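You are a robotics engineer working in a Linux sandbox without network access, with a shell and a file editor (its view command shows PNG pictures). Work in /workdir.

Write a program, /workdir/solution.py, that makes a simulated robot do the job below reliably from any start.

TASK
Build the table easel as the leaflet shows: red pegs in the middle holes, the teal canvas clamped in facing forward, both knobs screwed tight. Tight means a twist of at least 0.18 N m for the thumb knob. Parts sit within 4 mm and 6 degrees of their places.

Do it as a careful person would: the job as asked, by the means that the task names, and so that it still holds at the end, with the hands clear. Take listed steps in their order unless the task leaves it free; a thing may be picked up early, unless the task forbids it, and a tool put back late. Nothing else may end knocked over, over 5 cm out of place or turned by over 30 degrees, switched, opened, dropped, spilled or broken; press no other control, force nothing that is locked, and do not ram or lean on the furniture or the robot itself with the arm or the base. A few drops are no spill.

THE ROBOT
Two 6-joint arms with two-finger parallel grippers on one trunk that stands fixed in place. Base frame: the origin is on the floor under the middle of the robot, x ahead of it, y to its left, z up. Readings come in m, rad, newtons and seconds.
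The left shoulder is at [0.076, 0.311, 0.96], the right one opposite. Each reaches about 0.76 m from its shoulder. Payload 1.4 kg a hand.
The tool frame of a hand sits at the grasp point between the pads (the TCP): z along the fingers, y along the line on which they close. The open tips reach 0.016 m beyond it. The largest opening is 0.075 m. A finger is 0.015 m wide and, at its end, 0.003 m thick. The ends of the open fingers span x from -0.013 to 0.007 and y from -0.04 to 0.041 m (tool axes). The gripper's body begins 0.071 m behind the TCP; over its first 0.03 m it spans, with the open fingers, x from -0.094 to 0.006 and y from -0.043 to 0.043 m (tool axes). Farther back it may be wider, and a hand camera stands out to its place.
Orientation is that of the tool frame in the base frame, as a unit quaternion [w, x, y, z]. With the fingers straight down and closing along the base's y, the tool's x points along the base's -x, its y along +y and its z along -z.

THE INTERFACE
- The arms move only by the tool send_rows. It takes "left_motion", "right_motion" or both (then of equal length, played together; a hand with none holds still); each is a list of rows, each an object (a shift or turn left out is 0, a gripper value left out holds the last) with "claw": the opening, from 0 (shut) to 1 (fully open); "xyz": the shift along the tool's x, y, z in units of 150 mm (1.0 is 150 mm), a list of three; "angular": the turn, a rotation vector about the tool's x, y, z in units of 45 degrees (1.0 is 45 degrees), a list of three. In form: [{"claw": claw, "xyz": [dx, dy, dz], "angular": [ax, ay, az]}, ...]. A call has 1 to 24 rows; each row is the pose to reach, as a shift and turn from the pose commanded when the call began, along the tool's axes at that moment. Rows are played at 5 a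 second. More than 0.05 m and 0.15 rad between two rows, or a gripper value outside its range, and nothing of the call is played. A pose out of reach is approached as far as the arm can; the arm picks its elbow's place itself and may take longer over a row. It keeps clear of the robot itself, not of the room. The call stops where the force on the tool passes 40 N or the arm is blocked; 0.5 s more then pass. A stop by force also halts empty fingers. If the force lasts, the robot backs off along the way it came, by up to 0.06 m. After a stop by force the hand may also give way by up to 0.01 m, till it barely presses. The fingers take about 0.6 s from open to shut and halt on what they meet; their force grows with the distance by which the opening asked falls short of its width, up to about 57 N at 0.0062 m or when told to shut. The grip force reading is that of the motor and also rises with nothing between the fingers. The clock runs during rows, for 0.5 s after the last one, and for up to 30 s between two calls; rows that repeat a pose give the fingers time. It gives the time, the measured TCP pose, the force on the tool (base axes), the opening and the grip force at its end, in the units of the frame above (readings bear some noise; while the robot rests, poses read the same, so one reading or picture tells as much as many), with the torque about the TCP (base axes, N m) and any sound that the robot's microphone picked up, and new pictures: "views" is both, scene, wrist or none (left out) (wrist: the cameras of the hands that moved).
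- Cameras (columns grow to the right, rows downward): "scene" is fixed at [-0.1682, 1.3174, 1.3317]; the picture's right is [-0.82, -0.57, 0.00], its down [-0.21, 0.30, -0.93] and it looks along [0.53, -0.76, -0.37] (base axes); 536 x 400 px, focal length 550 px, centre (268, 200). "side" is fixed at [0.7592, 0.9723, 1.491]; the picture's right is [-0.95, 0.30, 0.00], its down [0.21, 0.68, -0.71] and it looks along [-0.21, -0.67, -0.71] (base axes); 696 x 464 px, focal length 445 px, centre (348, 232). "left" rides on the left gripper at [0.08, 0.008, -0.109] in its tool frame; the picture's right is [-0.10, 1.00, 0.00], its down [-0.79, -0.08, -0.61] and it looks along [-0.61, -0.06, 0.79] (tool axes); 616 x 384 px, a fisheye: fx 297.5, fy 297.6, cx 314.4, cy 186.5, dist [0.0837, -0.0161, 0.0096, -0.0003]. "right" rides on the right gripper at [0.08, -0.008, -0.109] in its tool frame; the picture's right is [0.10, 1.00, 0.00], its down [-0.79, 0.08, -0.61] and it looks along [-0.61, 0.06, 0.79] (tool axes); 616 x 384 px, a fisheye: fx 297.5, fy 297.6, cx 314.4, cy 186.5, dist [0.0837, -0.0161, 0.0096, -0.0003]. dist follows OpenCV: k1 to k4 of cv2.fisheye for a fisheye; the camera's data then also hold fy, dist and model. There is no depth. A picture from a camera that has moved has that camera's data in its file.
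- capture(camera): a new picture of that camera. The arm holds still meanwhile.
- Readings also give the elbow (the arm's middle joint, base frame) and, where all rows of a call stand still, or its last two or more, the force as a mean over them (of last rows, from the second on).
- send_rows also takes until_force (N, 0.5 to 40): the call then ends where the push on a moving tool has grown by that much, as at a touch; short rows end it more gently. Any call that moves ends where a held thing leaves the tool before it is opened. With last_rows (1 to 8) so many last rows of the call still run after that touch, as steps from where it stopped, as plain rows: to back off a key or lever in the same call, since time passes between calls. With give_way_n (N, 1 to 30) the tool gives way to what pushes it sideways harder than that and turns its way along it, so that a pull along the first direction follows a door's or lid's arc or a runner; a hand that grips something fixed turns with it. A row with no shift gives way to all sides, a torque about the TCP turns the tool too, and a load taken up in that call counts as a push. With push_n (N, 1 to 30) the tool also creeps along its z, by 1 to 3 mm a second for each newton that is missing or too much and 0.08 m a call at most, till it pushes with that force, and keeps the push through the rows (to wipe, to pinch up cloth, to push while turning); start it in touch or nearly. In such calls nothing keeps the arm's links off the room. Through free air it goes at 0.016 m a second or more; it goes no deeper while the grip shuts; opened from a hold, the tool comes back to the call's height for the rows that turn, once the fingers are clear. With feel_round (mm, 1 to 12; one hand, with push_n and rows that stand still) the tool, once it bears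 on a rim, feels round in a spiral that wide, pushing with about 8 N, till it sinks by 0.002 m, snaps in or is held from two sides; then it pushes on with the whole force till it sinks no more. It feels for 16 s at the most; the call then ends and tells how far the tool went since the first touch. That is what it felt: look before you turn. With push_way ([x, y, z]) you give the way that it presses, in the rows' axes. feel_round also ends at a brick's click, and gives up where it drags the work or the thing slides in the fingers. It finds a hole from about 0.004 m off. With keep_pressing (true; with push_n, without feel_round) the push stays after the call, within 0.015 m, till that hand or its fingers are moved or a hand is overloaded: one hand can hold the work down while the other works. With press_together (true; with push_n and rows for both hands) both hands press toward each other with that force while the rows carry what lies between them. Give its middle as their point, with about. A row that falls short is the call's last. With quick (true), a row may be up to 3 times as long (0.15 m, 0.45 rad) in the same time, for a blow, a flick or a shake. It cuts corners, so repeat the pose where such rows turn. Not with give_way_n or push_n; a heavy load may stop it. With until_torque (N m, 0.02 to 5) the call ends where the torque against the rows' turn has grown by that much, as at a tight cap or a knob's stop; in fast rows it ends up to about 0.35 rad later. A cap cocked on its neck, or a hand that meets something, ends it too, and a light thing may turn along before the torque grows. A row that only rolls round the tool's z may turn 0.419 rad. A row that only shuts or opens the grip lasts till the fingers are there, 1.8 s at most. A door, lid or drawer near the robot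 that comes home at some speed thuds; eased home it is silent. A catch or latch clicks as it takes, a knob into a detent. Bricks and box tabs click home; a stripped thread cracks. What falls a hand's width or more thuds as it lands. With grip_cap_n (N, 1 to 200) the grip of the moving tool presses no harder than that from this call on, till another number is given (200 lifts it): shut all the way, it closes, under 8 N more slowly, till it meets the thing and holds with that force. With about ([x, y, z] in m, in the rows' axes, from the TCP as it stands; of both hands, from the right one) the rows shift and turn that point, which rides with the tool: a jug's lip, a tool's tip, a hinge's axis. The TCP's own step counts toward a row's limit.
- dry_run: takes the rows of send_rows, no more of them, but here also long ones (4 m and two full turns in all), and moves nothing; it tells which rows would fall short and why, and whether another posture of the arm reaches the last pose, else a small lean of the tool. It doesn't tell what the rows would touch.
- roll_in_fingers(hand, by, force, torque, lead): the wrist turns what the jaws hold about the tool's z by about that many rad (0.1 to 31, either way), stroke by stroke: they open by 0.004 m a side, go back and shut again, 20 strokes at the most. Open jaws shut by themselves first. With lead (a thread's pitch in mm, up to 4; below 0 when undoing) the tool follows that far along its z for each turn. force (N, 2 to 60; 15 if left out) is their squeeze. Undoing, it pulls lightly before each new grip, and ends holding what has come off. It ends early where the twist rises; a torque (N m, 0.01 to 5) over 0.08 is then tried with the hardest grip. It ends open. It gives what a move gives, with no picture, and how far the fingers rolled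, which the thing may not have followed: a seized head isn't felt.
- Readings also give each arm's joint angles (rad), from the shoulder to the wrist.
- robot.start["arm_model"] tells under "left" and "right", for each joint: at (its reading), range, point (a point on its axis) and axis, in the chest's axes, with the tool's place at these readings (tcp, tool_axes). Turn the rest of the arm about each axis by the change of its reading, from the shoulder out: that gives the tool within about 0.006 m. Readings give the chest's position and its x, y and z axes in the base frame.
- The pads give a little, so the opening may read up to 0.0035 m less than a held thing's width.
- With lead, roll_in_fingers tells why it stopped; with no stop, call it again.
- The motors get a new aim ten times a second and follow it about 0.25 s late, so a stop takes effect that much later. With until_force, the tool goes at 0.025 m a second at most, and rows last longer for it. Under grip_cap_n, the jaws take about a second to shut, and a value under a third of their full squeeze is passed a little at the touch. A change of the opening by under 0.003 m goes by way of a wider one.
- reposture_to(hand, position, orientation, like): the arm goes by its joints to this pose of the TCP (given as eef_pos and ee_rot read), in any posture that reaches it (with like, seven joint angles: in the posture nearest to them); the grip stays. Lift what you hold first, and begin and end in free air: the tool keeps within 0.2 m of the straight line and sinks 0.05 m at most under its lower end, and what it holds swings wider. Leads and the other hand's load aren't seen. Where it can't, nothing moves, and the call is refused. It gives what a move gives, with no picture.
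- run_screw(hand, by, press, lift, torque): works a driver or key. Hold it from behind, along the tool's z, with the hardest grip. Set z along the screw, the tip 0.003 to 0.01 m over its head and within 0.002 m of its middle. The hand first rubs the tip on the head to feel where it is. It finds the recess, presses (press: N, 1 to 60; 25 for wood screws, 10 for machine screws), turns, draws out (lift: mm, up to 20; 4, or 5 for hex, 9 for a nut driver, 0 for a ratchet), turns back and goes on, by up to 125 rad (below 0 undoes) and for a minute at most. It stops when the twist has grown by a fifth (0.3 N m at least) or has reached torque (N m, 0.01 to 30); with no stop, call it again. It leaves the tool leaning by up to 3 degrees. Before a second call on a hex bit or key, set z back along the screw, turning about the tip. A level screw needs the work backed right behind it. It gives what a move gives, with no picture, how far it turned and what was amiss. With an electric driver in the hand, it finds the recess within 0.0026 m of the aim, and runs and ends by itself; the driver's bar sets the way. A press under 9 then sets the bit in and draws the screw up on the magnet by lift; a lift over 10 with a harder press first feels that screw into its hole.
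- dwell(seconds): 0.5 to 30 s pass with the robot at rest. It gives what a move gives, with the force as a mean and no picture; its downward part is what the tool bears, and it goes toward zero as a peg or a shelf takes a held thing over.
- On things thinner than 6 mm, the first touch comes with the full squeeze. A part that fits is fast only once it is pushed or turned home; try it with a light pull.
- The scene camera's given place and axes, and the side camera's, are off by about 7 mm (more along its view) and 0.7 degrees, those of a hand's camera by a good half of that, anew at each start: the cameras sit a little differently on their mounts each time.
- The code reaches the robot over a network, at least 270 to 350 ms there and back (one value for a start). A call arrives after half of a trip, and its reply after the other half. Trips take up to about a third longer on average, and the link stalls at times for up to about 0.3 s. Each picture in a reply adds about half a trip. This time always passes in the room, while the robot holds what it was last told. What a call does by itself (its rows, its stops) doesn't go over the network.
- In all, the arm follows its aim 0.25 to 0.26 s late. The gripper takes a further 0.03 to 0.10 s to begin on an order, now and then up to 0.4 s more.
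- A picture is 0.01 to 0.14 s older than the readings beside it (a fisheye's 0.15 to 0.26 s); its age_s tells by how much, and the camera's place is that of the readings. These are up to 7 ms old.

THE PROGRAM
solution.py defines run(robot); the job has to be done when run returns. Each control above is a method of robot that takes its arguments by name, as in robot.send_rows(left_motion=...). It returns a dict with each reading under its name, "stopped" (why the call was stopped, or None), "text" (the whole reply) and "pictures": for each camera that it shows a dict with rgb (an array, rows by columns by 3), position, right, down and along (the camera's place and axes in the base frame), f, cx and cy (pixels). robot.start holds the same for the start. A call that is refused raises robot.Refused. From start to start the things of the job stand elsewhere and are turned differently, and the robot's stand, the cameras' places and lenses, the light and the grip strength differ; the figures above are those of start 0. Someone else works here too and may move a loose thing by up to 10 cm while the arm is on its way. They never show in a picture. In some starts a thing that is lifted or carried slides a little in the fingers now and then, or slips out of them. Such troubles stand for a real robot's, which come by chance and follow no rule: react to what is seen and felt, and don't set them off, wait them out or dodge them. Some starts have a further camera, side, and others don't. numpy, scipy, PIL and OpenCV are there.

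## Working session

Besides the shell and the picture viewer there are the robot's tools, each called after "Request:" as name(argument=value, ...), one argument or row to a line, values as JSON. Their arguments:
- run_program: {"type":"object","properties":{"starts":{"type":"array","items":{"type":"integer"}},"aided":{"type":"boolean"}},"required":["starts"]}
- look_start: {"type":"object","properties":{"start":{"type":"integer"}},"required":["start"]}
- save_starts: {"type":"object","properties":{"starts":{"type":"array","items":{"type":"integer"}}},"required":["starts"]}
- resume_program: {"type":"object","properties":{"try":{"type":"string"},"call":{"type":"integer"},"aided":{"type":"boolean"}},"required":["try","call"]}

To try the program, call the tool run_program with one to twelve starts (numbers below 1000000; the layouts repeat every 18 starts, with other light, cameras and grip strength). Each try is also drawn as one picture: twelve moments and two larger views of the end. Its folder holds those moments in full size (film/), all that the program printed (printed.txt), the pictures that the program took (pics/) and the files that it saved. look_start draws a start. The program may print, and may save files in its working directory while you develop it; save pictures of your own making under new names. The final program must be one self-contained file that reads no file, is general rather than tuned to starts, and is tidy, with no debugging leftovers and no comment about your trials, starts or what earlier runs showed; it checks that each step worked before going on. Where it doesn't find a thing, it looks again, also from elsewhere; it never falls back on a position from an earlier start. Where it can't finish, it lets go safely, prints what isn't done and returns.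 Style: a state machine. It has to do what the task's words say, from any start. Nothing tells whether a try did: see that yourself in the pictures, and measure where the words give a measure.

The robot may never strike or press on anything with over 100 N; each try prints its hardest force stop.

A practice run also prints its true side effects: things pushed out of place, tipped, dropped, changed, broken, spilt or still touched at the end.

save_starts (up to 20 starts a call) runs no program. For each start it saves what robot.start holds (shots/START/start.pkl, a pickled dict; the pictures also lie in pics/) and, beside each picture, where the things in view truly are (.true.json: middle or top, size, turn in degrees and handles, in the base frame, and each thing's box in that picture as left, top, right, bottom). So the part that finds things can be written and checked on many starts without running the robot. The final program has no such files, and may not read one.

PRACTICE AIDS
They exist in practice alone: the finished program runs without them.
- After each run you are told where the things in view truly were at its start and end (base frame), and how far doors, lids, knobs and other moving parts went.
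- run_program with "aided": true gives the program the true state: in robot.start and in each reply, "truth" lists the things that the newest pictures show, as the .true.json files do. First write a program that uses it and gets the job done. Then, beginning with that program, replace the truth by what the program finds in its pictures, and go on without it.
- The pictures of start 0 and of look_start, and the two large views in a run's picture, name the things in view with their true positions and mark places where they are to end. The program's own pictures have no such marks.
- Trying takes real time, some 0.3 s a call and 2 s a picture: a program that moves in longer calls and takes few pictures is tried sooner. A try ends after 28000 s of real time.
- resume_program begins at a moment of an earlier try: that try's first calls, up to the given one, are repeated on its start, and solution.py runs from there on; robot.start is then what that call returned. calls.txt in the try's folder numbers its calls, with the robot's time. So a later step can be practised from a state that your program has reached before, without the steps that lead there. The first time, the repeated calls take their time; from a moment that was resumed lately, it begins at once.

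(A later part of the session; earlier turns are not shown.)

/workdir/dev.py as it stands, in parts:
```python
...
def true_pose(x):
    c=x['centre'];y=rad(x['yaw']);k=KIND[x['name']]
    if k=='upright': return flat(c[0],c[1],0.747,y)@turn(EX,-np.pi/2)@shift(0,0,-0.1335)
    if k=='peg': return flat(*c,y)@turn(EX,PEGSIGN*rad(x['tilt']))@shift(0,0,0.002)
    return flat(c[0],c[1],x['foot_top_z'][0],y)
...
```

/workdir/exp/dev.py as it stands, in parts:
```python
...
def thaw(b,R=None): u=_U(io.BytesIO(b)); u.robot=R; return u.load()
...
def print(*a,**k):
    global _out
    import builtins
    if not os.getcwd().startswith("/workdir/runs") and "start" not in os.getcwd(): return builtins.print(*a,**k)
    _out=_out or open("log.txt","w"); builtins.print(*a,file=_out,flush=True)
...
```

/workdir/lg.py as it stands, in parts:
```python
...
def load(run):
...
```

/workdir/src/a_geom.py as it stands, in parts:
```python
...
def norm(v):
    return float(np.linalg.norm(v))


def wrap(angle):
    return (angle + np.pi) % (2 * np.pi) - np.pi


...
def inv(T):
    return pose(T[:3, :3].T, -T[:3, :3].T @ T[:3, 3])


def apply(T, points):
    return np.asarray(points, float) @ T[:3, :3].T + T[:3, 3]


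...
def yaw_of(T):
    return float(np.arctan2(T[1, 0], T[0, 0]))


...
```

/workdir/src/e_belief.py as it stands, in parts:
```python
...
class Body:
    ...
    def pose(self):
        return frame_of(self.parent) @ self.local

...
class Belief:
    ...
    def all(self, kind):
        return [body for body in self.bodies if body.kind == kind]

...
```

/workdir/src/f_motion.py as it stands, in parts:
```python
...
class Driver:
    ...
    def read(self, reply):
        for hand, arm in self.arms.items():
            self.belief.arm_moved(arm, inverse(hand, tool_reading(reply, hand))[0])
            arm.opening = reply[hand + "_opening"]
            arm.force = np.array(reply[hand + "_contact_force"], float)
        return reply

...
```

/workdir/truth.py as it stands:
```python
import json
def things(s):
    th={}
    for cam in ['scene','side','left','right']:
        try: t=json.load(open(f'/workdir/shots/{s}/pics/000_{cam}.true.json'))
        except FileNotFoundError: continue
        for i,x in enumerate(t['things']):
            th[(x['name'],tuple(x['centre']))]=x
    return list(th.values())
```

Request:
run_program(
  starts=[19,20,21,22,23,25,26,28,30,31,32,33],
  aided=true,
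)

```text
start 19: the program ran to its end; ended at 80 s after 36 calls; force stops 0; side effects: easel upright1 is still touched; picture: runs/018_start19/film.png
truly, at the start (base frame, m): easel foot middle [0.544, 0.16, 0.769], turned 94.0 degrees; easel upright middle [0.497, 0.352, 0.747], turned -88.0 degrees; stop peg middle [0.57, -0.119, 0.747], turned 8.0 degrees; palette cup middle [0.539, -0.05, 0.754], turned -16.0 degrees; easel upright middle [0.464, 0.412, 0.747], turned -82.0 degrees; stop peg middle [0.466, -0.279, 0.747], turned -116.0 degrees; palette cup middle [0.751, -0.244, 0.754], turned 152.0 degrees; easel ledge middle [0.497, 0.498, 0.75], turned 4.0 degrees; teal canvas middle [0.653, -0.084, 0.797], turned -85.0 degrees; canvas clamp middle [0.434, -0.092, 0.748], turned 49.0 degrees; head rail middle [0.329, -0.069, 0.746], turned -78.0 degrees; thumb knob middle [0.371, 0.091, 0.75], turned 146.0 degrees; thumb knob middle [0.5, -0.229, 0.75], turned 122.0 degrees; peg block middle [0.562, -0.225, 0.753], turned -90.0 degrees; canvas block middle [0.653, -0.084, 0.753], turned -85.0 degrees
truly, at the end (base frame, m): easel foot middle [0.544, 0.16, 0.769], turned 94.0 degrees; easel upright middle [0.497, 0.352, 0.747], turned -88.0 degrees; stop peg middle [0.57, -0.119, 0.747], turned 8.0 degrees; palette cup middle [0.539, -0.05, 0.754], turned -16.0 degrees; easel upright middle [0.528, 0.133, 0.948], turned -85.0 degrees; stop peg middle [0.466, -0.279, 0.747], turned -116.0 degrees; palette cup middle [0.751, -0.244, 0.754], turned 152.0 degrees; easel ledge middle [0.497, 0.498, 0.75], turned 4.0 degrees; teal canvas middle [0.653, -0.084, 0.797], turned -85.0 degrees; canvas clamp middle [0.434, -0.092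, 0.748], turned 49.0 degrees; head rail middle [0.329, -0.069, 0.746], turned -78.0 degrees; thumb knob middle [0.371, 0.091, 0.75], turned 146.0 degrees; thumb knob middle [0.5, -0.229, 0.75], turned 122.0 degrees; canvas block middle [0.653, -0.084, 0.753], turned -85.0 degrees; peg block middle [0.562, -0.225, 0.753], turned -90.0 degrees; easel leaflet middle [0.774, 0.465, 0.873], turned -90.0 degrees
TROUBLE the left arm was stopped: stopped in row 24 (left hand): the arm was blocked; the commanded pose is now the measured one
FAILED Trouble('the left arm was stopped: stopped in row 24 (left hand): the arm was blocked; the commanded pose is now the measured one')

start 20: the program ran to its end; ended at 242 s after 112 calls; force stops 0; side effects: none; picture: runs/018_start20/film.png
truly, at the start (base frame, m): easel foot middle [0.575, 0.154, 0.769], turned -88.0 degrees; easel upright middle [0.515, 0.347, 0.747], turned -82.0 degrees; stop peg middle [0.58, -0.092, 0.747], turned 128.0 degrees; palette cup middle [0.418, 0.068, 0.754], turned -4.0 degrees; easel upright middle [0.531, 0.407, 0.747], turned -91.0 degrees; stop peg middle [0.695, -0.219, 0.747], turned -95.0 degrees; palette cup middle [0.544, -0.299, 0.754], turned 88.0 degrees; easel ledge middle [0.51, 0.466, 0.75], turned -1.0 degrees; teal canvas middle [0.664, -0.068, 0.797], turned -89.0 degrees; canvas clamp middle [0.404, 0.191, 0.748], turned -110.0 degrees; head rail middle [0.467, -0.076, 0.746], turned -41.0 degrees; thumb knob middle [0.488, -0.248, 0.75], turned 5.0 degrees; thumb knob middle [0.73, -0.102, 0.75], turned 158.0 degrees
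truly, at the end (base frame, m): easel foot middle [0.566, 0.168, 0.769], turned -93.0 degrees; easel upright middle [0.576, 0.217, 0.888], turned -93.0 degrees; stop peg middle [0.58, -0.092, 0.747], turned 128.0 degrees; palette cup middle [0.418, 0.068, 0.754], turned -4.0 degrees; easel upright middle [0.571, 0.117, 0.888], turned -93.0 degrees; stop peg middle [0.695, -0.219, 0.747], turned -95.0 degrees; palette cup middle [0.544, -0.299, 0.754], turned 88.0 degrees; easel ledge middle [0.51, 0.466, 0.75], turned -1.0 degrees; teal canvas middle [0.664, -0.068, 0.797], turned -89.0 degrees; canvas clamp middle [0.404, 0.191, 0.748], turned -110.0 degrees; head rail middle [0.467, -0.076, 0.746], turned -41.0 degrees; thumb knob middle [0.488, -0.248, 0.75], turned 5.0 degrees; easel leaflet middle [0.801, 0.394, 0.873], turned -92.0 degrees; canvas block middle [0.664, -0.068, 0.753], turned -89.0 degrees
  entered upright 0 [  -1.5   -0.2]
  entered upright 0 [  -0.2    0.4]
FAILED TypeError("'NoneType' object is not subscriptable")

start 21: the program ran to its end; ended at 460 s after 225 calls; force stops 0; side effects: easel upright1 is still touched; picture: runs/018_start21/film.png
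truly, at the start (base frame, m): easel foot middle [0.511, 0.277, 0.769], turned -89.0 degrees; easel upright middle [0.469, 0.432, 0.747], turned -96.0 degrees; stop peg middle [0.427, -0.061, 0.747], turned -73.0 degrees; palette cup middle [0.688, -0.125, 0.754], turned 80.0 degrees; easel upright middle [0.47, 0.549, 0.747], turned -89.0 degrees; stop peg middle [0.351, -0.124, 0.747], turned -177.0 degrees; palette cup middle [0.524, -0.011, 0.754], turned -16.0 degrees; easel ledge middle [0.488, 0.667, 0.75], turned 20.0 degrees; teal canvas middle [0.674, 0.067, 0.797], turned -99.0 degrees; canvas clamp middle [0.454, 0.078, 0.749], turned -7.0 degrees; head rail middle [0.332, 0.072, 0.746], turned -84.0 degrees; thumb knob middle [0.45, 0.004, 0.75], turned 108.0 degrees; thumb knob middle [0.365, -0.071, 0.75], turned -139.0 degrees; peg block middle [0.562, -0.125, 0.753], turned -90.0 degrees; canvas block middle [0.674, 0.067, 0.753], turned -99.0 degrees
truly, at the end (base frame, m): easel foot middle [0.51, 0.277, 0.769], turned -89.0 degrees; easel upright middle [0.517, 0.327, 0.888], turned -89.0 degrees; stop peg middle [0.427, -0.061, 0.747], turned -73.0 degrees; palette cup middle [0.688, -0.125, 0.754], turned 80.0 degrees; easel upright middle [0.525, 0.224, 0.93], turned -89.0 degrees; palette cup middle [0.524, -0.011, 0.754], turned -16.0 degrees; easel ledge middle [0.488, 0.667, 0.75], turned 20.0 degrees; teal canvas middle [0.674, 0.067, 0.797], turned -99.0 degrees; canvas clamp middle [0.454, 0.078, 0.749], turned -7.0 degrees; head rail middle [0.332, 0.072, 0.746], turned -84.0 degrees; thumb knob middle [0.45, 0.004, 0.75], turned 108.0 degrees; thumb knob middle [0.365, -0.071, 0.75], turned -139.0 degrees; canvas block middle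 [0.674, 0.067, 0.753], turned -99.0 degrees; peg block middle [0.562, -0.125, 0.753], turned -90.0 degrees; easel leaflet middle [0.753, 0.533, 0.873], turned -88.0 degrees
  entered upright 1 [  -0.7    0.3]
FAILED Trouble('the upright does not enter')

start 22: the program ran to its end; ended at 237 s after 110 calls; force stops 0; side effects: none; picture: runs/018_start22/film.png
truly, at the start (base frame, m): easel foot middle [0.361, 0.294, 0.769], turned -89.0 degrees; easel upright middle [0.358, 0.444, 0.747], turned -92.0 degrees; stop peg middle [0.441, -0.023, 0.747], turned -157.0 degrees; palette cup middle [0.665, 0.0, 0.754], turned 77.0 degrees; easel upright middle [0.382, 0.509, 0.747], turned -95.0 degrees; palette cup middle [0.37, 0.019, 0.754], turned -110.0 degrees; easel ledge middle [0.416, 0.681, 0.75], turned -115.0 degrees; teal canvas middle [0.637, 0.159, 0.797], turned -91.0 degrees; canvas clamp middle [0.434, 0.114, 0.749], turned -9.0 degrees; head rail middle [0.266, -0.023, 0.746], turned 84.0 degrees; thumb knob middle [0.516, 0.029, 0.75], turned -47.0 degrees; thumb knob middle [0.366, -0.092, 0.75], turned -59.0 degrees; peg block middle [0.462, -0.125, 0.753], turned -90.0 degrees; canvas block middle [0.637, 0.159, 0.753], turned -91.0 degrees
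truly, at the end (base frame, m): easel foot middle [0.361, 0.294, 0.769], turned -89.0 degrees; easel upright middle [0.369, 0.245, 0.888], turned -89.0 degrees; stop peg middle [0.441, -0.023, 0.747], turned -157.0 degrees; palette cup middle [0.665, 0.0, 0.754], turned 77.0 degrees; easel upright middle [0.367, 0.345, 0.888], turned -89.0 degrees; palette cup middle [0.37, 0.019, 0.754], turned -110.0 degrees; easel ledge middle [0.416, 0.681, 0.75], turned -115.0 degrees; teal canvas middle [0.637, 0.159, 0.797], turned -91.0 degrees; canvas clamp middle [0.434, 0.114, 0.749], turned -9.0 degrees; head rail middle [0.266, -0.023, 0.746], turned 84.0 degrees; thumb knob middle [0.516, 0.029, 0.75], turned -47.0 degrees; thumb knob middle [0.366, -0.092, 0.75], turned -59.0 degrees; canvas block middle [0.637, 0.159, 0.753], turned -91.0 degrees; peg block middle [0.462, -0.125, 0.753], turned -90.0 degrees
  entered upright 0 [  -0.2   -0.9]
  entered upright 0 [  -0.1    0.2]
FAILED Trouble('the jaws shut to 0 mm on the foot')

start 23: the program ran to its end; ended at 519 s after 237 calls; force stops 0; side effects: none; picture: runs/018_start23/film.png
truly, at the start (base frame, m): easel foot middle [0.511, 0.158, 0.769], turned -88.0 degrees; easel upright middle [0.474, 0.339, 0.747], turned -97.0 degrees; stop peg middle [0.534, -0.037, 0.747], turned 66.0 degrees; palette cup middle [0.429, -0.203, 0.754], turned 31.0 degrees; easel upright middle [0.47, 0.418, 0.747], turned -96.0 degrees; stop peg middle [0.62, -0.239, 0.747], turned 166.0 degrees; palette cup middle [0.614, -0.312, 0.754], turned -18.0 degrees; easel ledge middle [0.47, 0.512, 0.75], turned -7.0 degrees; teal canvas middle [0.664, -0.067, 0.797], turned -112.0 degrees; canvas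 clamp middle [0.416, -0.015, 0.749], turned -11.0 degrees; head rail middle [0.514, -0.116, 0.746], turned 175.0 degrees; thumb knob middle [0.391, -0.113, 0.75], turned -3.0 degrees; thumb knob middle [0.351, -0.165, 0.75], turned -51.0 degrees; peg block middle [0.562, -0.225, 0.753], turned -90.0 degrees
truly, at the end (base frame, m): easel foot middle [0.504, 0.148, 0.769], turned -39.0 degrees; easel upright middle [0.47, 0.186, 0.888], turned -39.0 degrees; stop peg middle [0.534, -0.037, 0.747], turned 66.0 degrees; palette cup middle [0.429, -0.203, 0.754], turned 31.0 degrees; easel upright middle [0.548, 0.123, 0.888], turned -39.0 degrees; stop peg middle [0.62, -0.239, 0.747], turned 166.0 degrees; palette cup middle [0.614, -0.312, 0.754], turned -18.0 degrees; easel ledge middle [0.47, 0.512, 0.75], turned -7.0 degrees; teal canvas middle [0.664, -0.067, 0.797], turned -112.0 degrees; canvas clamp middle [0.416, -0.015, 0.749], turned -11.0 degrees; head rail middle [0.525, 0.176, 1.003], turned 141.0 degrees; thumb knob middle [0.488, 0.209, 1.024], turned -148.0 degrees; thumb knob middle [0.351, -0.165, 0.75], turned -51.0 degrees; easel leaflet middle [0.759, 0.442, 0.873], turned -86.0 degrees; canvas block middle [0.664, -0.067, 0.753], turned -112.0 degrees
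  entered upright 2 [   0.5    0.1]
  entered upright 0 [   0.3    0.3]
  entered rail 0 [  -0.3   -0.4]
span [ 282.0  390.0]
FAILED KeyError(<<run_path>.Body object at 0x7f419ad76120>)

start 25: the program ran to its end; ended at 507 s after 235 calls; force stops 0; side effects: none; picture: runs/018_start25/film.png
truly, at the start (base frame, m): easel foot middle [0.551, 0.231, 0.769], turned -88.0 degrees; easel upright middle [0.518, 0.41, 0.747], turned -93.0 degrees; stop peg middle [0.49, -0.225, 0.747], turned 61.0 degrees; palette cup middle [0.632, 0.017, 0.754], turned 143.0 degrees; easel upright middle [0.541, 0.466, 0.747], turned -91.0 degrees; stop peg middle [0.717, -0.195, 0.747], turned 2.0 degrees; palette cup middle [0.584, -0.274, 0.754], turned 101.0 degrees; easel ledge middle [0.521, 0.542, 0.75], turned -5.0 degrees; teal canvas middle [0.767, 0.116, 0.797], turned -102.0 degrees; canvas clamp middle [0.457, 0.032, 0.748], turned 2.0 degrees; head rail middle [0.506, -0.066, 0.746], turned -172.0 degrees; thumb knob middle [0.396, 0.117, 0.75], turned -61.0 degrees; thumb knob middle [0.462, -0.133, 0.75], turned 55.0 degrees; peg block middle [0.612, -0.175, 0.753], turned -90.0 degrees
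truly, at the end (base frame, m): easel foot middle [0.535, 0.201, 0.769], turned -29.0 degrees; easel upright middle [0.494, 0.232, 0.888], turned -29.0 degrees; stop peg middle [0.49, -0.225, 0.747], turned 61.0 degrees; palette cup middle [0.632, 0.017, 0.754], turned 143.0 degrees; easel upright middle [0.582, 0.183, 0.888], turned -29.0 degrees; stop peg middle [0.717, -0.195, 0.747], turned 2.0 degrees; palette cup middle [0.584, -0.274, 0.754], turned 101.0 degrees; easel ledge middle [0.521, 0.542, 0.75], turned -5.0 degrees; teal canvas middle [0.767, 0.116, 0.797], turned -102.0 degrees; canvas clamp middle [0.457, 0.032, 0.748], turned 2.0 degrees; head rail middle [0.55, 0.231, 1.003], turned 151.0 degrees; thumb knob middle [0.396, 0.117, 0.75], turned -61.0 degrees; thumb knob middle [0.508, 0.259, 1.024], turned -73.0 degrees; canvas block middle [0.767, 0.116, 0.753], turned -102.0 degrees; easel leaflet middle [0.804, 0.48, 0.873], turned -90.0 degrees
  entered upright 1 [   0.4   -0.5]
  entered upright 3 [  -1.2   -0.9]
  entered rail 0 [  -0.6   -0.7]
span [ 276.0  390.0]
FAILED KeyError(<<run_path>.Body object at 0x7ff58a499a90>)

start 26: the program ran to its end; ended at 992 s after 465 calls; force stops 0; side effects: none; picture: runs/018_start26/film.png
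truly, at the start (base frame, m): easel foot middle [0.422, 0.328, 0.769], turned -110.0 degrees; easel upright middle [0.415, 0.509, 0.747], turned -88.0 degrees; stop peg middle [0.659, 0.172, 0.747], turned -33.0 degrees; palette cup middle [0.694, -0.017, 0.754], turned -8.0 degrees; easel upright middle [0.444, 0.556, 0.747], turned -90.0 degrees; stop peg middle [0.581, -0.083, 0.747], turned -116.0 degrees; palette cup middle [0.38, -0.064, 0.754], turned 149.0 degrees; easel ledge middle [0.414, 0.677, 0.75], turned -151.0 degrees; teal canvas middle [0.565, 0.082, 0.797], turned -90.0 degrees; canvas clamp middle [0.401, 0.103, 0.748], turned -173.0 degrees; head rail middle [0.436, 0.022, 0.746], turned 18.0 degrees; thumb knob middle [0.294, 0.124, 0.75], turned 40.0 degrees; thumb knob middle [0.317, -0.033, 0.75], turned -81.0 degrees; peg block middle [0.512, -0.075, 0.753], turned -90.0 degrees; canvas block middle [0.565, 0.082, 0.753], turned -90.0 degrees
truly, at the end (base frame, m): easel foot middle [0.42, 0.287, 0.769], turned -161.0 degrees; easel upright middle [0.473, 0.295, 0.908], turned -161.0 degrees; stop peg middle [0.659, 0.172, 0.747], turned -33.0 degrees; palette cup middle [0.694, -0.017, 0.754], turned -8.0 degrees; easel upright middle [0.375, 0.264, 0.888], turned -161.0 degrees; stop peg middle [0.581, -0.083, 0.747], turned -116.0 degrees; palette cup middle [0.38, -0.064, 0.754], turned 149.0 degrees; easel ledge middle [0.414, 0.677, 0.75], turned -151.0 degrees; teal canvas middle [0.565, 0.082, 0.797], turned -90.0 degrees; canvas clamp middle [0.401, 0.103, 0.749], turned -173.0 degrees; head rail middle [0.439, 0.253, 1.023], turned 22.0 degrees; thumb knob middle [0.475, 0.047, 0.75], turned 18.0 degrees; thumb knob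 middle [0.485, 0.27, 1.038], turned 3.0 degrees; canvas block middle [0.565, 0.082, 0.753], turned -90.0 degrees; peg block middle [0.512, -0.075, 0.753], turned -90.0 degrees
  entered upright 5 [   0.3   -0.4]
  entered upright 0 [   0.1   -0.3]
  entered rail 0 [  -0.5    0.5]
span [ 150.0  264.0]
STOP 17 the left arm was stopped: stopped in row 11 (left hand): the torque grew by the amount asked; the commanded pose is now the measured one
span [ 162.0  270.0]
FAILED KeyError(<<run_path>.Body object at 0x7f61d37e2120>)

start 28: the program ran to its end; ended at 693 s after 327 calls; force stops 1, the hardest at 40 N; side effects: none; picture: runs/018_start28/film.png
truly, at the start (base frame, m): easel foot middle [0.529, 0.32, 0.769], turned -100.0 degrees; easel upright middle [0.477, 0.499, 0.747], turned -87.0 degrees; stop peg middle [0.491, -0.034, 0.747], turned -61.0 degrees; palette cup middle [0.685, 0.135, 0.754], turned 105.0 degrees; easel upright middle [0.468, 0.579, 0.747], turned -86.0 degrees; stop peg middle [0.369, -0.067, 0.747], turned -52.0 degrees; palette cup middle [0.529, 0.096, 0.754], turned -116.0 degrees; easel ledge middle [0.457, 0.699, 0.75], turned -158.0 degrees; teal canvas middle [0.615, 0.082, 0.797], turned -90.0 degrees; canvas clamp middle [0.387, 0.09, 0.748], turned -179.0 degrees; head rail middle [0.759, -0.102, 0.746], turned -154.0 degrees; thumb knob middle [0.694, 0.031, 0.75], turned -59.0 degrees; thumb knob middle [0.438, -0.044, 0.75], turned -27.0 degrees; canvas block middle [0.615, 0.082, 0.753], turned -90.0 degrees
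truly, at the end (base frame, m): easel foot middle [0.513, 0.282, 0.769], turned -160.0 degrees; easel upright middle [0.562, 0.292, 0.888], turned -160.0 degrees; stop peg middle [0.491, -0.034, 0.747], turned -61.0 degrees; palette cup middle [0.685, 0.135, 0.754], turned 105.0 degrees; easel upright middle [0.469, 0.257, 0.888], turned -160.0 degrees; stop peg middle [0.369, -0.067, 0.747], turned -52.0 degrees; palette cup middle [0.529, 0.096, 0.754], turned -116.0 degrees; easel ledge middle [0.457, 0.699, 0.75], turned -158.0 degrees; teal canvas middle [0.615, 0.082, 0.797], turned -90.0 degrees; canvas clamp middle [0.387, 0.09, 0.748], turned -179.0 degrees; head rail middle [0.524, 0.249, 1.003], turned -160.0 degrees; thumb knob middle [0.694, 0.031, 0.75], turned -59.0 degrees; thumb knob middle [0.572, 0.264, 1.024], turned -132.0 degrees; canvas block middle [0.615, 0.082, 0.753], turned -90.0 degrees; peg block middle [0.562, -0.075, 0.753], turned -90.0 degrees; easel leaflet middle [0.765, 0.612, 0.873], turned -89.0 degrees
  entered upright 3 [  -1.8   -0.7]
  entered upright 3 [   0.8   -0.8]
TROUBLE the right arm was stopped: stopped in row 2 (right hand): the force on the tool passed its limit at 40 N (the readings are from after the stop); the commanded pose is now the measured one
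TROUBLE the rail is not where it was
  entered rail 0 [   0.8    1.2]
span [ 168.0  240.0]
FAILED KeyError(<<run_path>.Body object at 0x7f74e4f41a90>)

start 30: the program ran to its end; ended at 101 s after 49 calls; force stops 0; side effects: none; picture: runs/018_start30/film.png
truly, at the start (base frame, m): easel foot middle [0.534, 0.143, 0.769], turned -98.0 degrees; easel upright middle [0.494, 0.308, 0.747], turned -88.0 degrees; stop peg middle [0.563, -0.04, 0.747], turned 54.0 degrees; palette cup middle [0.458, -0.353, 0.754], turned -38.0 degrees; easel upright middle [0.486, 0.378, 0.747], turned -92.0 degrees; stop peg middle [0.643, -0.294, 0.747], turned -109.0 degrees; palette cup middle [0.517, -0.157, 0.754], turned 43.0 degrees; easel ledge middle [0.502, 0.472, 0.75], turned -16.0 degrees; teal canvas middle [0.737, -0.062, 0.797], turned -102.0 degrees; canvas clamp middle [0.358, 0.094, 0.748], turned -101.0 degrees; head rail middle [0.403, -0.085, 0.746], turned -26.0 degrees; thumb knob middle [0.511, -0.016, 0.75], turned -10.0 degrees; thumb knob middle [0.674, -0.195, 0.75], turned 108.0 degrees; peg block middle [0.562, -0.275, 0.753], turned -90.0 degrees
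truly, at the end (base frame, m): easel foot middle [0.534, 0.143, 0.769], turned -98.0 degrees; easel upright middle [0.436, 0.336, 0.747], turned -85.0 degrees; stop peg middle [0.563, -0.04, 0.747], turned 54.0 degrees; palette cup middle [0.458, -0.353, 0.754], turned -38.0 degrees; easel upright middle [0.486, 0.378, 0.747], turned -92.0 degrees; stop peg middle [0.643, -0.294, 0.747], turned -109.0 degrees; palette cup middle [0.517, -0.157, 0.754], turned 43.0 degrees; easel ledge middle [0.502, 0.472, 0.75], turned -16.0 degrees; teal canvas middle [0.737, -0.062, 0.797], turned -102.0 degrees; canvas clamp middle [0.358, 0.094, 0.748], turned -101.0 degrees; head rail middle [0.403, -0.085, 0.746], turned -26.0 degrees; thumb knob middle [0.511, -0.016, 0.75], turned -10.0 degrees; thumb knob middle [0.674, -0.195, 0.75], turned 108.0 degrees; easel leaflet middle [0.768, 0.396, 0.873], turned -89.0 degrees
TROUBLE the upright is not where it was
TROUBLE the jaws are empty: the upright has slipped out
TROUBLE the jaws are empty: the upright has slipped out
FAILED AttributeError("'NoneType' object has no attribute 'place'")

start 31: the program ran to its end; ended at 510 s after 242 calls; force stops 0; side effects: easel upright1 is still touched; picture: runs/018_start31/film.png
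truly, at the start (base frame, m): easel foot middle [0.505, 0.132, 0.769], turned -75.0 degrees; easel upright middle [0.481, 0.308, 0.747], turned -93.0 degrees; stop peg middle [0.53, -0.17, 0.747], turned 43.0 degrees; palette cup middle [0.487, -0.319, 0.754], turned 166.0 degrees; easel upright middle [0.509, 0.367, 0.747], turned -89.0 degrees; stop peg middle [0.735, -0.366, 0.747], turned 160.0 degrees; palette cup middle [0.418, -0.241, 0.754], turned 67.0 degrees; easel ledge middle [0.501, 0.47, 0.75], turned -161.0 degrees; teal canvas middle [0.615, -0.118, 0.797], turned -90.0 degrees; canvas clamp middle [0.704, -0.035, 0.748], turned 106.0 degrees; head rail middle [0.49, -0.067, 0.746], turned -29.0 degrees; thumb knob middle [0.691, -0.179, 0.75], turned -40.0 degrees; thumb knob middle [0.346, -0.146, 0.75], turned 30.0 degrees; peg block middle [0.562, -0.275, 0.753], turned -90.0 degrees; canvas block middle [0.615, -0.118, 0.753], turned -90.0 degrees
truly, at the end (base frame, m): easel foot middle [0.503, 0.131, 0.769], turned -76.0 degrees; easel upright middle [0.499, 0.182, 0.888], turned -76.0 degrees; stop peg middle [0.53, -0.17, 0.747], turned 43.0 degrees; palette cup middle [0.487, -0.319, 0.754], turned 166.0 degrees; easel upright middle [0.528, 0.084, 0.929], turned -76.0 degrees; stop peg middle [0.735, -0.366, 0.747], turned 160.0 degrees; palette cup middle [0.418, -0.241, 0.754], turned 67.0 degrees; easel ledge middle [0.501, 0.47, 0.75], turned -161.0 degrees; teal canvas middle [0.615, -0.118, 0.797], turned -90.0 degrees; canvas clamp middle [0.704, -0.035, 0.748], turned 106.0 degrees; head rail middle [0.49, -0.067, 0.746], turned -29.0 degrees; thumb knob middle [0.691, -0.179, 0.75], turned -40.0 degrees; thumb knob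 middle [0.346, -0.146, 0.75], turned 30.0 degrees; canvas block middle [0.615, -0.118, 0.753], turned -90.0 degrees; peg block middle [0.562, -0.275, 0.753], turned -90.0 degrees; easel leaflet middle [0.763, 0.435, 0.873], turned -90.0 degrees
  entered upright 1 [   0.3   -0.1]
FAILED Trouble('the upright does not enter')

start 32: the program ran to its end; ended at 104 s after 43 calls; force stops 0; side effects: none; picture: runs/018_start32/film.png
truly, at the start (base frame, m): easel foot middle [0.538, 0.236, 0.769], turned -178.0 degrees; easel upright middle [0.531, 0.405, 0.747], turned -84.0 degrees; stop peg middle [0.474, -0.128, 0.764], turned -94.0 degrees; palette cup middle [0.396, -0.179, 0.754], turned 16.0 degrees; easel upright middle [0.544, 0.456, 0.747], turned -90.0 degrees; stop peg middle [0.641, -0.199, 0.747], turned 112.0 degrees; palette cup middle [0.615, -0.077, 0.754], turned -168.0 degrees; easel ledge middle [0.538, 0.558, 0.75], turned 165.0 degrees; teal canvas middle [0.756, 0.113, 0.797], turned -103.0 degrees; canvas clamp middle [0.45, 0.059, 0.749], turned 29.0 degrees; head rail middle [0.492, -0.043, 0.746], turned 0.0 degrees; thumb knob middle [0.416, -0.12, 0.75], turned -162.0 degrees; thumb knob middle [0.602, -0.011, 0.75], turned -7.0 degrees; peg block middle [0.472, -0.152, 0.753], turned -94.0 degrees
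truly, at the end (base frame, m): easel foot middle [0.478, 0.238, 0.769], turned 171.0 degrees; easel upright middle [0.531, 0.405, 0.747], turned -84.0 degrees; stop peg middle [0.474, -0.128, 0.764], turned -94.0 degrees; palette cup middle [0.396, -0.179, 0.754], turned 16.0 degrees; easel upright middle [0.544, 0.456, 0.747], turned -90.0 degrees; stop peg middle [0.641, -0.199, 0.747], turned 112.0 degrees; palette cup middle [0.615, -0.077, 0.754], turned -168.0 degrees; easel ledge middle [0.538, 0.558, 0.75], turned 165.0 degrees; teal canvas middle [0.756, 0.113, 0.797], turned -103.0 degrees; canvas clamp middle [0.45, 0.059, 0.749], turned 29.0 degrees; head rail middle [0.492, -0.043, 0.746], turned 0.0 degrees; thumb knob middle [0.416, -0.12, 0.75], turned -162.0 degrees; thumb knob middle [0.602, -0.011, 0.75], turned -7.0 degrees; canvas block middle [0.756, 0.113, 0.753], turned -103.0 degrees; easel leaflet middle [0.806, 0.467, 0.873], turned -94.0 degrees; peg block middle [0.472, -0.152, 0.753], turned -94.0 degrees
FAILED TypeError("'NoneType' object is not subscriptable")

start 33: the program ran to its end; ended at 52 s after 26 calls; force stops 0; side effects: none; picture: runs/018_start33/film.png
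truly, at the start (base frame, m): easel foot middle [0.511, 0.217, 0.769], turned -5.0 degrees; easel upright middle [0.522, 0.377, 0.747], turned -86.0 degrees; stop peg middle [0.595, -0.18, 0.764], turned -157.0 degrees; palette cup middle [0.434, -0.211, 0.754], turned 21.0 degrees; easel upright middle [0.554, 0.456, 0.747], turned -93.0 degrees; stop peg middle [0.633, -0.081, 0.747], turned 174.0 degrees; palette cup middle [0.477, -0.13, 0.754], turned 64.0 degrees; easel ledge middle [0.571, 0.562, 0.75], turned 17.0 degrees; teal canvas middle [0.712, 0.084, 0.797], turned -113.0 degrees; canvas clamp middle [0.541, 0.022, 0.748], turned 20.0 degrees; head rail middle [0.508, -0.062, 0.746], turned 3.0 degrees; thumb knob middle [0.403, -0.05, 0.75], turned -176.0 degrees; thumb knob middle [0.676, -0.061, 0.75], turned 25.0 degrees
truly, at the end (base frame, m): easel foot middle [0.511, 0.217, 0.769], turned -5.0 degrees; easel upright middle [0.522, 0.377, 0.747], turned -86.0 degrees; stop peg middle [0.595, -0.18, 0.764], turned -157.0 degrees; palette cup middle [0.434, -0.211, 0.754], turned 21.0 degrees; easel upright middle [0.554, 0.456, 0.747], turned -93.0 degrees; stop peg middle [0.633, -0.081, 0.747], turned 174.0 degrees; palette cup middle [0.477, -0.13, 0.754], turned 64.0 degrees; easel ledge middle [0.571, 0.562, 0.75], turned 17.0 degrees; teal canvas middle [0.712, 0.084, 0.797], turned -113.0 degrees; canvas clamp middle [0.541, 0.022, 0.748], turned 20.0 degrees; head rail middle [0.508, -0.062, 0.746], turned 3.0 degrees; thumb knob middle [0.403, -0.05, 0.75], turned -176.0 degrees; thumb knob middle [0.676, -0.061, 0.75], turned 25.0 degrees
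FAILED TypeError("'NoneType' object is not subscriptable")
```

```bash
cd /workdir; awk 'NR%6==1' tmp/mon.txt | head -40
```

```text
23:45:04 285 0.07 0 0
23:48:04 1169 0.54 8 0
23:51:05 1477 1.03 12 406
23:54:05 1375 0.50 12 709
23:57:05 1110 0.35 12 993
00:00:06 1162 0.72 12 1214
00:03:06 1166 0.31 12 1443
00:06:06 620 0.15 12 1694
00:09:06 607 0.01 12 1761
00:12:06 516 0.06 12 1827
00:15:07 499 0.02 12 1852
00:18:07 497 0.01 12 1900
00:21:07 494 0.16 12 1925
00:24:08 359 0.02 12 1966
```

```bash
cd /workdir; pkill -f "seq 1 400"; awk '/== knob3/,/== knob4/' runs/018_start26/log.txt | grep -v "look\|lined\|opening 0" | cut -c1-200 | sed 's/  */ /g' | awk 'NR<14 || NR>34 || NR%4<2' | head -48
```

```text
== knob3 210
fetch knob 36 256 (np.float64(1.3646172560878094), 'left', 9)
 in hand change [ 0.1 -0.1 1.6 -0.3 -0.2 -0.0]
CK at_knob3 call 221
span [ 150.0 264.0]
 in [ -0.4 0.9 6.3 -0.0 0.3 -0.2]
 adv 3.3 [ -0.3 1.0 6.2 -0.0 0.3 -0.2]
 adv 3.2 [ 0.1 0.9 5.9 -0.0 0.2 -0.2]
seen [ 0.2 -0.5 6.2 -0.1 0.3 -0.5] [([0.294, 0.124, 0.75], 40.0, 0), ([0.468, 0.268, 1.024], 20.0, 12)]
 depth 6.2 [ -0.2 0.3 0.0] [([0.468, 0.268, 1.024], 20.0, 12)] [([0.406, 0.285, 0.769], -160.0, 0)] [([0.419, 0.254, 1.003], 20.0, 12)]
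stroke 0 114.00000000000001 44.81144869959804 twist -0.067 lag [ 4.2 14.5 -15.0 6.1 6.9 -16.9] force [ -2.6 -2.3 -0.5]
 depth 5.4 [ 0.1 0.2 0.0] [([0.467, 0.267, 1.024], -93.0, 13)] [([0.406, 0.285, 0.769], -160.0, 0)] [([0.418, 0.253, 1.003], 20.0, 13)]
stroke 1 126.0 45.0000000000573 twist -0.041 lag [ 7.7 14.4 -19.7 16.0 5.0 -16.9] force [ -4.3 -1.7 0.4]
 depth 4.7 [ 0.5 0.3 0.0] [([0.466, 0.267, 1.023], 16.0, 13)] [([0.406, 0.285, 0.769], -160.0, 0)] [([0.419, 0.253, 1.003], 20.0, 13)]
stroke 3 126.0 45.0000000000573 twist -0.075 lag [ 5.9 15.7 -22.9 16.1 1.6 -13.9] force [ -4.1 -1.2 -0.5]
 depth 3.9 [ 0.5 0.3 0.0] [([0.466, 0.267, 1.023], 126.0, 13)] [([0.406, 0.285, 0.769], -160.0, 0)] [([0.419, 0.253, 1.003], 20.0, 13)]
stroke 5 126.0 45.0000000000573 twist -0.020 lag [ 6.3 12.9 -20.5 16.2 -1.9 -8.0] force [ -2.6 -2.1 0.1]
 depth 3.1 [ 0.4 0.3 0.0] [([0.465, 0.267, 1.022], -126.0, 13)] [([0.406, 0.285, 0.769], -160.0, 0)] [([0.418, 0.253, 1.003], 20.0, 13)]
stroke 7 126.0 45.0000000000573 twist -0.042 lag [ 5.8 14.7 -18.7 15.7 1.8 -11.4] force [ -1.9 -1.5 -0.2]
 depth 2.6 [ 0.4 0.4 0.0] [([0.466, 0.267, 1.021], -15.0, 13)] [([0.406, 0.285, 0.769], -160.0, 0)] [([0.419, 0.253, 1.003], 20.0, 13)]
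stroke 9 126.0 45.0000000000573 twist -0.060 lag [ 3.1 13.8 -16.7 11.2 4.9 -9.2] force [ -2.4 -1.4 0.2]
 depth 1.9 [ 0.4 0.4 0.0] [([0.466, 0.267, 1.021], 93.0, 13)] [([0.406, 0.285, 0.769], -160.0, 0)] [([0.419, 0.253, 1.003], 20.0, 13)]
stroke 11 126.0 45.0000000000573 twist -0.044 lag [ 6.7 9.4 -14.2 12.2 4.0 -8.8] force [ -3.1 -1.4 -0.7]
stroke 12 126.0 45.0000000000573 twist -0.040 lag [ 5.7 9.8 -16.5 14.9 3.8 -14.1] force [ -2.6 -1.0 0.4]
 depth 1.3 [ 0.4 0.5 0.0] [([0.466, 0.268, 1.02], -157.0, 13)] [([0.406, 0.285, 0.769], -160.0, 0)] [([0.419, 0.253, 1.003], 20.0, 13)]
stroke 13 126.0 45.0000000000573 twist -0.030 lag [ 4.7 13.9 -21.4 17.0 4.8 -12.1] force [ -2.2 -1.6 0.4]
 depth 0.8 [ 0.4 0.5 0.0] [([0.466, 0.267, 1.02], 77.0, 13)] [([0.406, 0.285, 0.769], -160.0, 0)] [([0.419, 0.253, 1.003], 20.0, 13)]
stroke 14 126.0 45.0000000000573 twist -0.034 lag [ 4.4 8.6 -9.8 6.8 6.5 -8.8] force [ -4.1 -2.5 -0.5]
 depth 0.5 [ 0.4 0.5 0.0] [([0.466, 0.268, 1.019], -48.0, 13)] [([0.406, 0.285, 0.769], -160.0, 0)] [([0.419, 0.253, 1.003], 20.0, 13)]
stroke 15 126.0 45.0000000000573 twist -0.030 lag [ 5.0 11.2 -15.2 14.3 2.9 -18.4] force [ -3.1 -0.8 0.3]
 depth 0.2 [ 0.4 0.5 0.0] [([0.466, 0.268, 1.019], -173.0, 13)] [([0.406, 0.285, 0.769], -160.0, 0)] [([0.419, 0.253, 1.003], 20.0, 13)]
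stroke 16 126.0 45.0000000000573 twist -0.032 lag [ 5.9 15.3 -22.2 18.3 5.1 -10.9] force [ -2.8 -1.3 -0.3]
 depth -0.2 [ 0.4 0.5 -0.0] [([0.466, 0.268, 1.019], 60.0, 13)] [([0.406, 0.285, 0.769], -160.0, 0)] [([0.419, 0.253, 1.003], 20.0, 13)]
STOP 17 the left arm was stopped: stopped in row 11 (left hand): the torque grew by the amount asked; the commanded pose is now the measured one
time_s: 838.8
left_eef_pos: [0.4644, 0.2688, 1.0323]
left_ee_rot: [0.356, 0.078, 0.929, 0.068]
left_contact_force: [1.2, -0.2, -1.2]
left_wrist_torque: [0.04, -0.07, -0.09]
left_opening: 0.0269
left_grasp_force: 60.1
left_joint angles: [0.157, 0.031, 0.0, 1.721, 0.667, 1.747, -0.079]
left_elbow: [0.0878, 0.2946, 1.2236]
right_eef_pos: [0.4358, 0.1606, 0.9378]
right_ee_rot: [0.73, -0.682, 0.046, 0.001]
right_contact_force: [-0.2, -0.4, 0.2]
right_wrist_torque: [-0.02, -0.02, 0.01]
right_opening: 0.0751
```

```bash
cd /workdir; awk '/STOP 17/,/Traceback/' runs/018_start26/log.txt | grep -v "look\|lined\|opening\|^left_\|^right_\|chest" | cut -c1-220 | sed 's/  */ /g' | head -16; for s in 21 31; do echo; echo $s; awk '/== upright1/,/Traceback/' runs/018_start$s/log.txt | grep " in \|adv\|seen" | sed 's/  */ /g' | cut -c1-130 | head -12; done
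```

```text
STOP 17 the left arm was stopped: stopped in row 11 (left hand): the torque grew by the amount asked; the commanded pose is now the measured one
time_s: 838.8
left joints allow a turn about the tool's z of: [1.92, -2.094]
stopped in row 11 (left hand): the torque grew by the amount asked; the commanded pose is now the measured one
 depth -0.2 [ 0.4 0.5 -0.0] [([0.466, 0.268, 1.019], 0.0, 13)] [([0.406, 0.285, 0.769], -160.0, 0)] [([0.419, 0.254, 1.003], 19.0, 13)]
== knob4 403
fetch knob 48 215 (np.float64(1.3341995738884291), 'left', 7)
 in hand change [ 0.4 -0.0 0.9 -0.0 0.3 0.0]
CK at_knob4 call 414
span [ 162.0 270.0]
 in [ 3.9 -1.4 20.8 -2.3 -1.8 0.5]
 adv 17.8 [ 4.1 -1.9 21.5 -0.7 -0.8 0.4]
 adv 18.5 [ 4.5 -1.4 21.6 -0.8 -0.9 0.4]
seen [ 4.0 -2.7 21.4 -0.8 -1.2 0.5] [([0.39, 0.233, 1.04], 158.0, 12), ([0.487, 0.272, 1.037], -1.0, 12)]
 depth 21.3 [ -4.7 1.4 0.0] [([0.39, 0.233, 1.04], 158.0, 12), ([0.487, 0.272, 1.037], -1.0, 12)] [([0.42, 0.287, 0.769], -161.0, 0)] [([0.44, 0.258, 1.023], 19.0, 12)]
stroke 0 108.0 35.30781258731006 twist -0.014 lag [ 10.5 18.1 0.8 37.9 22.3 -14.4] force [ -2.7 -2.0 0.8]

21
 in hand change [ 0.6 1.8 -0.5 0.7 -0.2 -0.0]
 in 0 [ -1.6 -2.1 38.6 -0.8 0.2 -0.0]
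 adv 34.6 [ -0.5 -2.5 39.0 -0.8 0.3 0.2]
 adv 35.0 [ -1.5 -3.4 39.9 -0.9 0.2 -0.2]
 in 1 [ -0.9 0.5 36.1 -0.2 0.1 -0.0]
 adv 32.1 [ -1.7 -0.7 36.2 -0.7 0.4 -0.1]
 adv 32.2 [ -1.0 -2.0 36.2 -0.7 0.1 -0.2]
 in 2 [ -2.5 -2.0 38.8 -0.5 0.1 0.1]
 adv 34.8 [ -3.7 -1.7 38.8 -0.8 0.2 -0.0]
 adv 34.8 [ -2.8 -2.6 38.9 -0.8 0.1 -0.3]
 in 3 [ -0.0 -2.3 38.9 -0.7 0.1 -0.2]
 adv 34.9 [ 0.5 -3.0 39.3 -0.8 0.2 -0.2]

31
 in hand change [ 1.0 1.1 -0.6 0.3 -0.6 -0.0]
 in 0 [ -2.3 -1.2 38.4 -0.5 0.6 -0.3]
 adv 34.4 [ -4.1 -1.9 37.8 -0.5 0.9 -0.1]
 adv 33.8 [ -3.0 -0.9 38.2 -0.6 0.8 -0.2]
 in 1 [ -2.6 -0.6 38.4 -0.3 0.5 -0.1]
 adv 34.4 [ -2.7 -0.3 38.1 -0.4 0.6 -0.2]
 adv 34.1 [ -3.2 -1.8 38.4 -0.5 0.4 -0.1]
 in 2 [ -2.9 -0.3 38.1 -0.2 0.2 -0.0]
 adv 34.1 [ -3.8 -1.2 38.1 -0.6 0.4 -0.1]
 adv 34.1 [ -5.2 -1.0 36.6 -0.6 0.9 -0.4]
 adv 32.6 [ -5.7 -0.0 36.3 -0.6 0.9 -0.3]
 adv 32.3 [ -5.4 -0.7 36.3 -0.6 0.9 -0.3]
```

```bash
cd /workdir; cat > t1.py <<'E'
exec(open("dev.py").read())
# believed minus true pose of the held upright against the foot, in the foot's frame, at the looks of line-ups
for s in (20,21,22,23,25,26,28,31):
    log=load('018_start%d'%s); out={}
    for k,(name,kw,r) in enumerate(log):
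        if name=='note' and kw['what']=='state':
            B=thaw(r[1]); th=log[k-1][2].get('truth',[])
            held=[b for b in B.all('upright') if isinstance(b.parent,Arm)]; foot=B.all('foot')[0]
            if not held or held[0].pose[2,2]<0.9: continue
            b=held[0]; tf=[x for x in th if 'foot' in x['name']]; tu=[x for x in th if 'upright' in x['name'] and norm(np.array(x['centre'])-b.middle)<0.02]
            if not tf or not tu: continue
            F=true_pose(tf[0]); e=apply(inv(foot.pose),apply(b.pose,(0,0,0.1335)))-apply(inv(F),tu[0]['centre'])
            tilt=np.degrees(np.arccos(b.pose[2,2]))-tu[0]['tilt']
            out.setdefault(B.bodies.index(b),[]).append(np.r_[e*1e3,tilt,(foot.pose[:3,3]-F[:3,3])*1e3,np.degrees(wrap(yaw_of(foot.pose)-yaw_of(F)))])
    for k,v in out.items(): print(s,k,len(v),np.mean(v[2:],0),np.std(v[2:],0)[:4])
E
export OMP_NUM_THREADS=1 OPENBLAS_NUM_THREADS=1; python3 t1.py
```

```text
20 1 10 [  -1.3   -0.3   -0.1    0.3    2.5    0.6   -0.1   -0.3] [   0.4    1.4    0.1    0.1]
20 4 10 [  -1.0   -0.5    0.5    0.0    4.4    0.5   -0.1    0.2] [   0.4    0.8    0.4    0.2]
21 1 11 [  -1.3    0.5    0.7    0.2   -0.3    0.9   -0.1   -0.4] [   0.9    0.6    0.5    0.4]
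21 4 54 [  -0.2    0.4    0.6   -0.1    0.3    3.7   -0.5   -0.6] [   0.5    0.4    0.5    0.3]
22 4 10 [  -0.1    0.2   -0.3    0.2    0.6    0.9   -0.0   -0.3] [   0.4    0.3    0.4    0.4]
22 1 8 [  -0.5    0.5   -0.0   -0.1    0.7    1.1   -0.1   -0.1] [   0.7    0.2    0.4    0.1]
23 1 19 [   0.2    1.1    0.0   -0.1   -0.1    2.1   -0.1   -0.2] [   0.4    0.3    0.3    0.2]
23 4 8 [   1.2   -0.3    0.7   -0.3    0.5    2.3   -0.0   -0.1] [   1.2    1.4    0.2    0.1]
25 1 11 [  -1.6   -1.6    0.9   -0.2   -2.3    0.4    0.1   -0.8] [   0.9    0.4    0.5    0.4]
25 4 17 [  -1.4   -1.0    0.6    0.0   -0.6    0.8    0.1   -0.3] [   0.5    0.8    0.3    0.2]
26 1 30 [  -0.5   -1.0    0.4    0.0   -0.8    0.9    0.2   -0.8] [   0.5    0.5    0.4    0.2]
26 4 8 [  -0.2    0.2    0.4   -0.2   -1.4    1.1    0.3   -0.2] [   0.2    0.5    0.3    0.4]
28 1 19 [  -0.8    0.3    0.2    0.0    0.2   -0.4    0.1    0.1] [   0.7    1.4    0.3    0.2]
28 4 21 [  -0.0    0.6    0.3   -0.2    1.4    0.7    0.1   -0.8] [   0.6    0.3    0.3    0.3]
31 1 15 [  -0.1   -0.7    0.1   -0.0   -1.0   -0.3    0.1   -0.5] [   0.3    0.3    0.3    0.2]
31 4 58 [   2.1    0.5    0.7   -0.3   -2.2    3.1    0.1   -0.3] [   2.1    1.2    0.3    0.3]
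```

```bash
cd /workdir; for s in 21 31 26; do echo $s; awk '/== upright/{n++} n=='$([ $s = 26 ] && echo 1 || echo 2) runs/018_start$s/log.txt | grep "^ in \|lined\|seen" | sed 's/  */ /g; s/\(\[ *[^ ]* [^ ]* [^ ]*\) [^]]*\]/\1]/' | cut -c1-100 | head -19 | paste -sd'|' | sed 's/| in/ => in/g' | tr '|' '\n'; done
```

```text
21
lined [ -1.7 -0.2 4.9] bias [ 0.4 -0.4 0.7 -2.7 0.1 -0.0] => in 0 [ -1.6 -2.1 38.6]
lined [ 0.6 -0.6 7.5] bias [ 0.8 1.0 0.3 -1.7 -1.7 0.9] => in 1 [ -0.9 0.5 36.1]
lined [ -0.1 1.9 3.0] bias [ -0.2 -0.3 0.4 -1.6 -0.4 0.2]
lined [ -2.4 -1.9 6.3] bias [ -0.0 -0.6 1.1 -2.0 -0.3 -0.5]
lined [ -3.3 -2.1 6.8] bias [ -0.2 -0.9 2.0 -1.9 -0.2 -0.3] => in 2 [ -2.5 -2.0 38.8]
lined [ 2.3 -0.2 3.8] bias [ 0.9 -1.8 1.7 -1.5 -1.7 -0.5] => in 3 [ -0.0 -2.3 38.9]
lined [ 0.1 -1.9 3.6] bias [ 0.7 -2.3 1.2 -1.3 -2.1 -1.0] => in 4 [ -0.9 -3.0 38.6]
lined [ 2.9 -0.6 6.9] bias [ 1.0 -1.9 2.4 -2.4 -1.8 -1.0]
lined [ 2.8 1.0 4.4] bias [ 0.8 -2.1 2.8 -3.5 -2.6 -0.8]
lined [ 1.6 2.3 3.5] bias [ 1.0 -2.6 1.9 -3.2 -3.0 -0.7] => in 5 [ -1.5 0.3 38.1]
lined [ 1.9 -0.6 5.1] bias [ 1.0 -2.4 1.0 -2.1 -2.7 -0.4] => in 6 [ -0.2 -2.9 38.9]
lined [ 0.8 -2.1 6.3] bias [ 1.2 -3.6 2.3 -1.6 -3.4 -0.8]
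31
lined [ 0.8 -0.6 5.7] bias [ -0.7 -1.2 2.4 0.3 -0.2 2.7] => in 0 [ -2.3 -1.2 38.4]
lined [ -0.0 1.0 3.4] bias [ -0.2 -1.9 2.3 -0.7 -1.0 0.7] => in 1 [ -2.6 -0.6 38.4]
lined [ 0.8 -1.3 6.2] bias [ -0.9 -1.3 1.6 -1.1 -0.5 0.7]
lined [ -3.4 -2.1 9.5] bias [ -1.3 -1.0 2.8 -0.7 -0.5 0.3]
lined [ -1.7 0.2 5.1] bias [ -1.1 -1.5 2.9 -1.2 -0.7 0.4] => in 2 [ -2.9 -0.3 38.1]
lined [ -0.4 0.2 4.3] bias [ -0.6 -3.0 4.2 -1.2 -0.6 0.9]
lined [ 3.2 -1.5 4.4] bias [ -0.3 -4.2 4.6 -1.2 -0.5 1.1]
lined [ 3.7 -1.0 4.7] bias [ 0.1 -5.6 4.2 0.4 -1.6 1.5] => in 3 [ 0.7 -0.9 38.3]
lined [ -1.2 -1.5 8.3] bias [ 0.2 -4.6 3.6 0.9 -1.2 1.7] => in 4 [ -1.7 -2.8 38.0]
lined [ 0.8 2.7 2.6] bias [ 0.1 -6.2 3.5 1.1 -1.1 2.3]
lined [ 4.6 1.3 6.1] bias [ 0.0 -4.9 2.0 0.1 -0.3 2.3]
lined [ 0.3 0.2 8.7] bias [ 0.0 -4.4 2.5 0.5 0.1 2.3] => in 5 [ -0.5 0.4 37.1]
lined [ 1.1 -1.3 8.1] bias [ 0.6 -2.6 0.9 1.3 -0.1 2.3]
26
lined [ -1.6 1.1 2.3] bias [ -1.6 -2.7 -1.2 -1.9 -1.3 0.2]
lined [ 1.6 -1.0 9.0] bias [ -1.3 -0.9 -0.4 -0.2 -2.0 -1.5]
lined [ -1.7 -0.9 6.3] bias [ -1.2 -0.4 -0.5 -0.5 -0.8 -1.2] => in 0 [ -1.1 -2.1 39.3]
lined [ -1.4 -0.3 5.8] bias [ -1.4 -0.3 -0.1 -1.3 0.1 -1.2] => in 1 [ 0.4 0.2 36.8]
lined [ -0.1 0.3 5.4] bias [ -1.9 -0.8 0.3 -0.9 -0.3 -1.2]
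lined [ -1.6 -0.8 6.3] bias [ -2.2 -0.8 0.1 0.2 0.6 -0.9] => in 2 [ -2.2 -2.2 38.6]
lined [ 0.2 0.5 5.1] bias [ -1.3 -0.4 -0.0 -0.9 -0.2 -1.7]
lined [ 1.3 -1.1 4.1] bias [ -1.2 -1.3 -0.7 0.9 -0.2 -1.5] => in 3 [ 3.2 -1.6 38.2]
lined [ 0.8 -1.8 4.8] bias [ -1.2 -2.5 -0.6 2.6 -0.4 -1.9] => in 4 [ -1.0 -2.6 38.6]
lined [ -1.9 0.8 5.2] bias [ -0.5 -2.3 -0.4 1.5 -0.2 -1.8]
lined [ 0.6 1.6 4.8] bias [ 0.1 -2.4 -1.6 3.2 -0.6 -1.5] => in 5 [ -0.1 1.4 37.1]
seen [ -0.3 0.4 29.1] [([0.451, 0.37, 0.917], -111.0, 12), ([0.444, 0.556, 0.747], -90.0, 90)]
seen [ -0.2 0.5 -0.4] [([0.445, 0.373, 0.888], -110.0, 12), ([0.444, 0.556, 0.747], -90.0, 90)]
```

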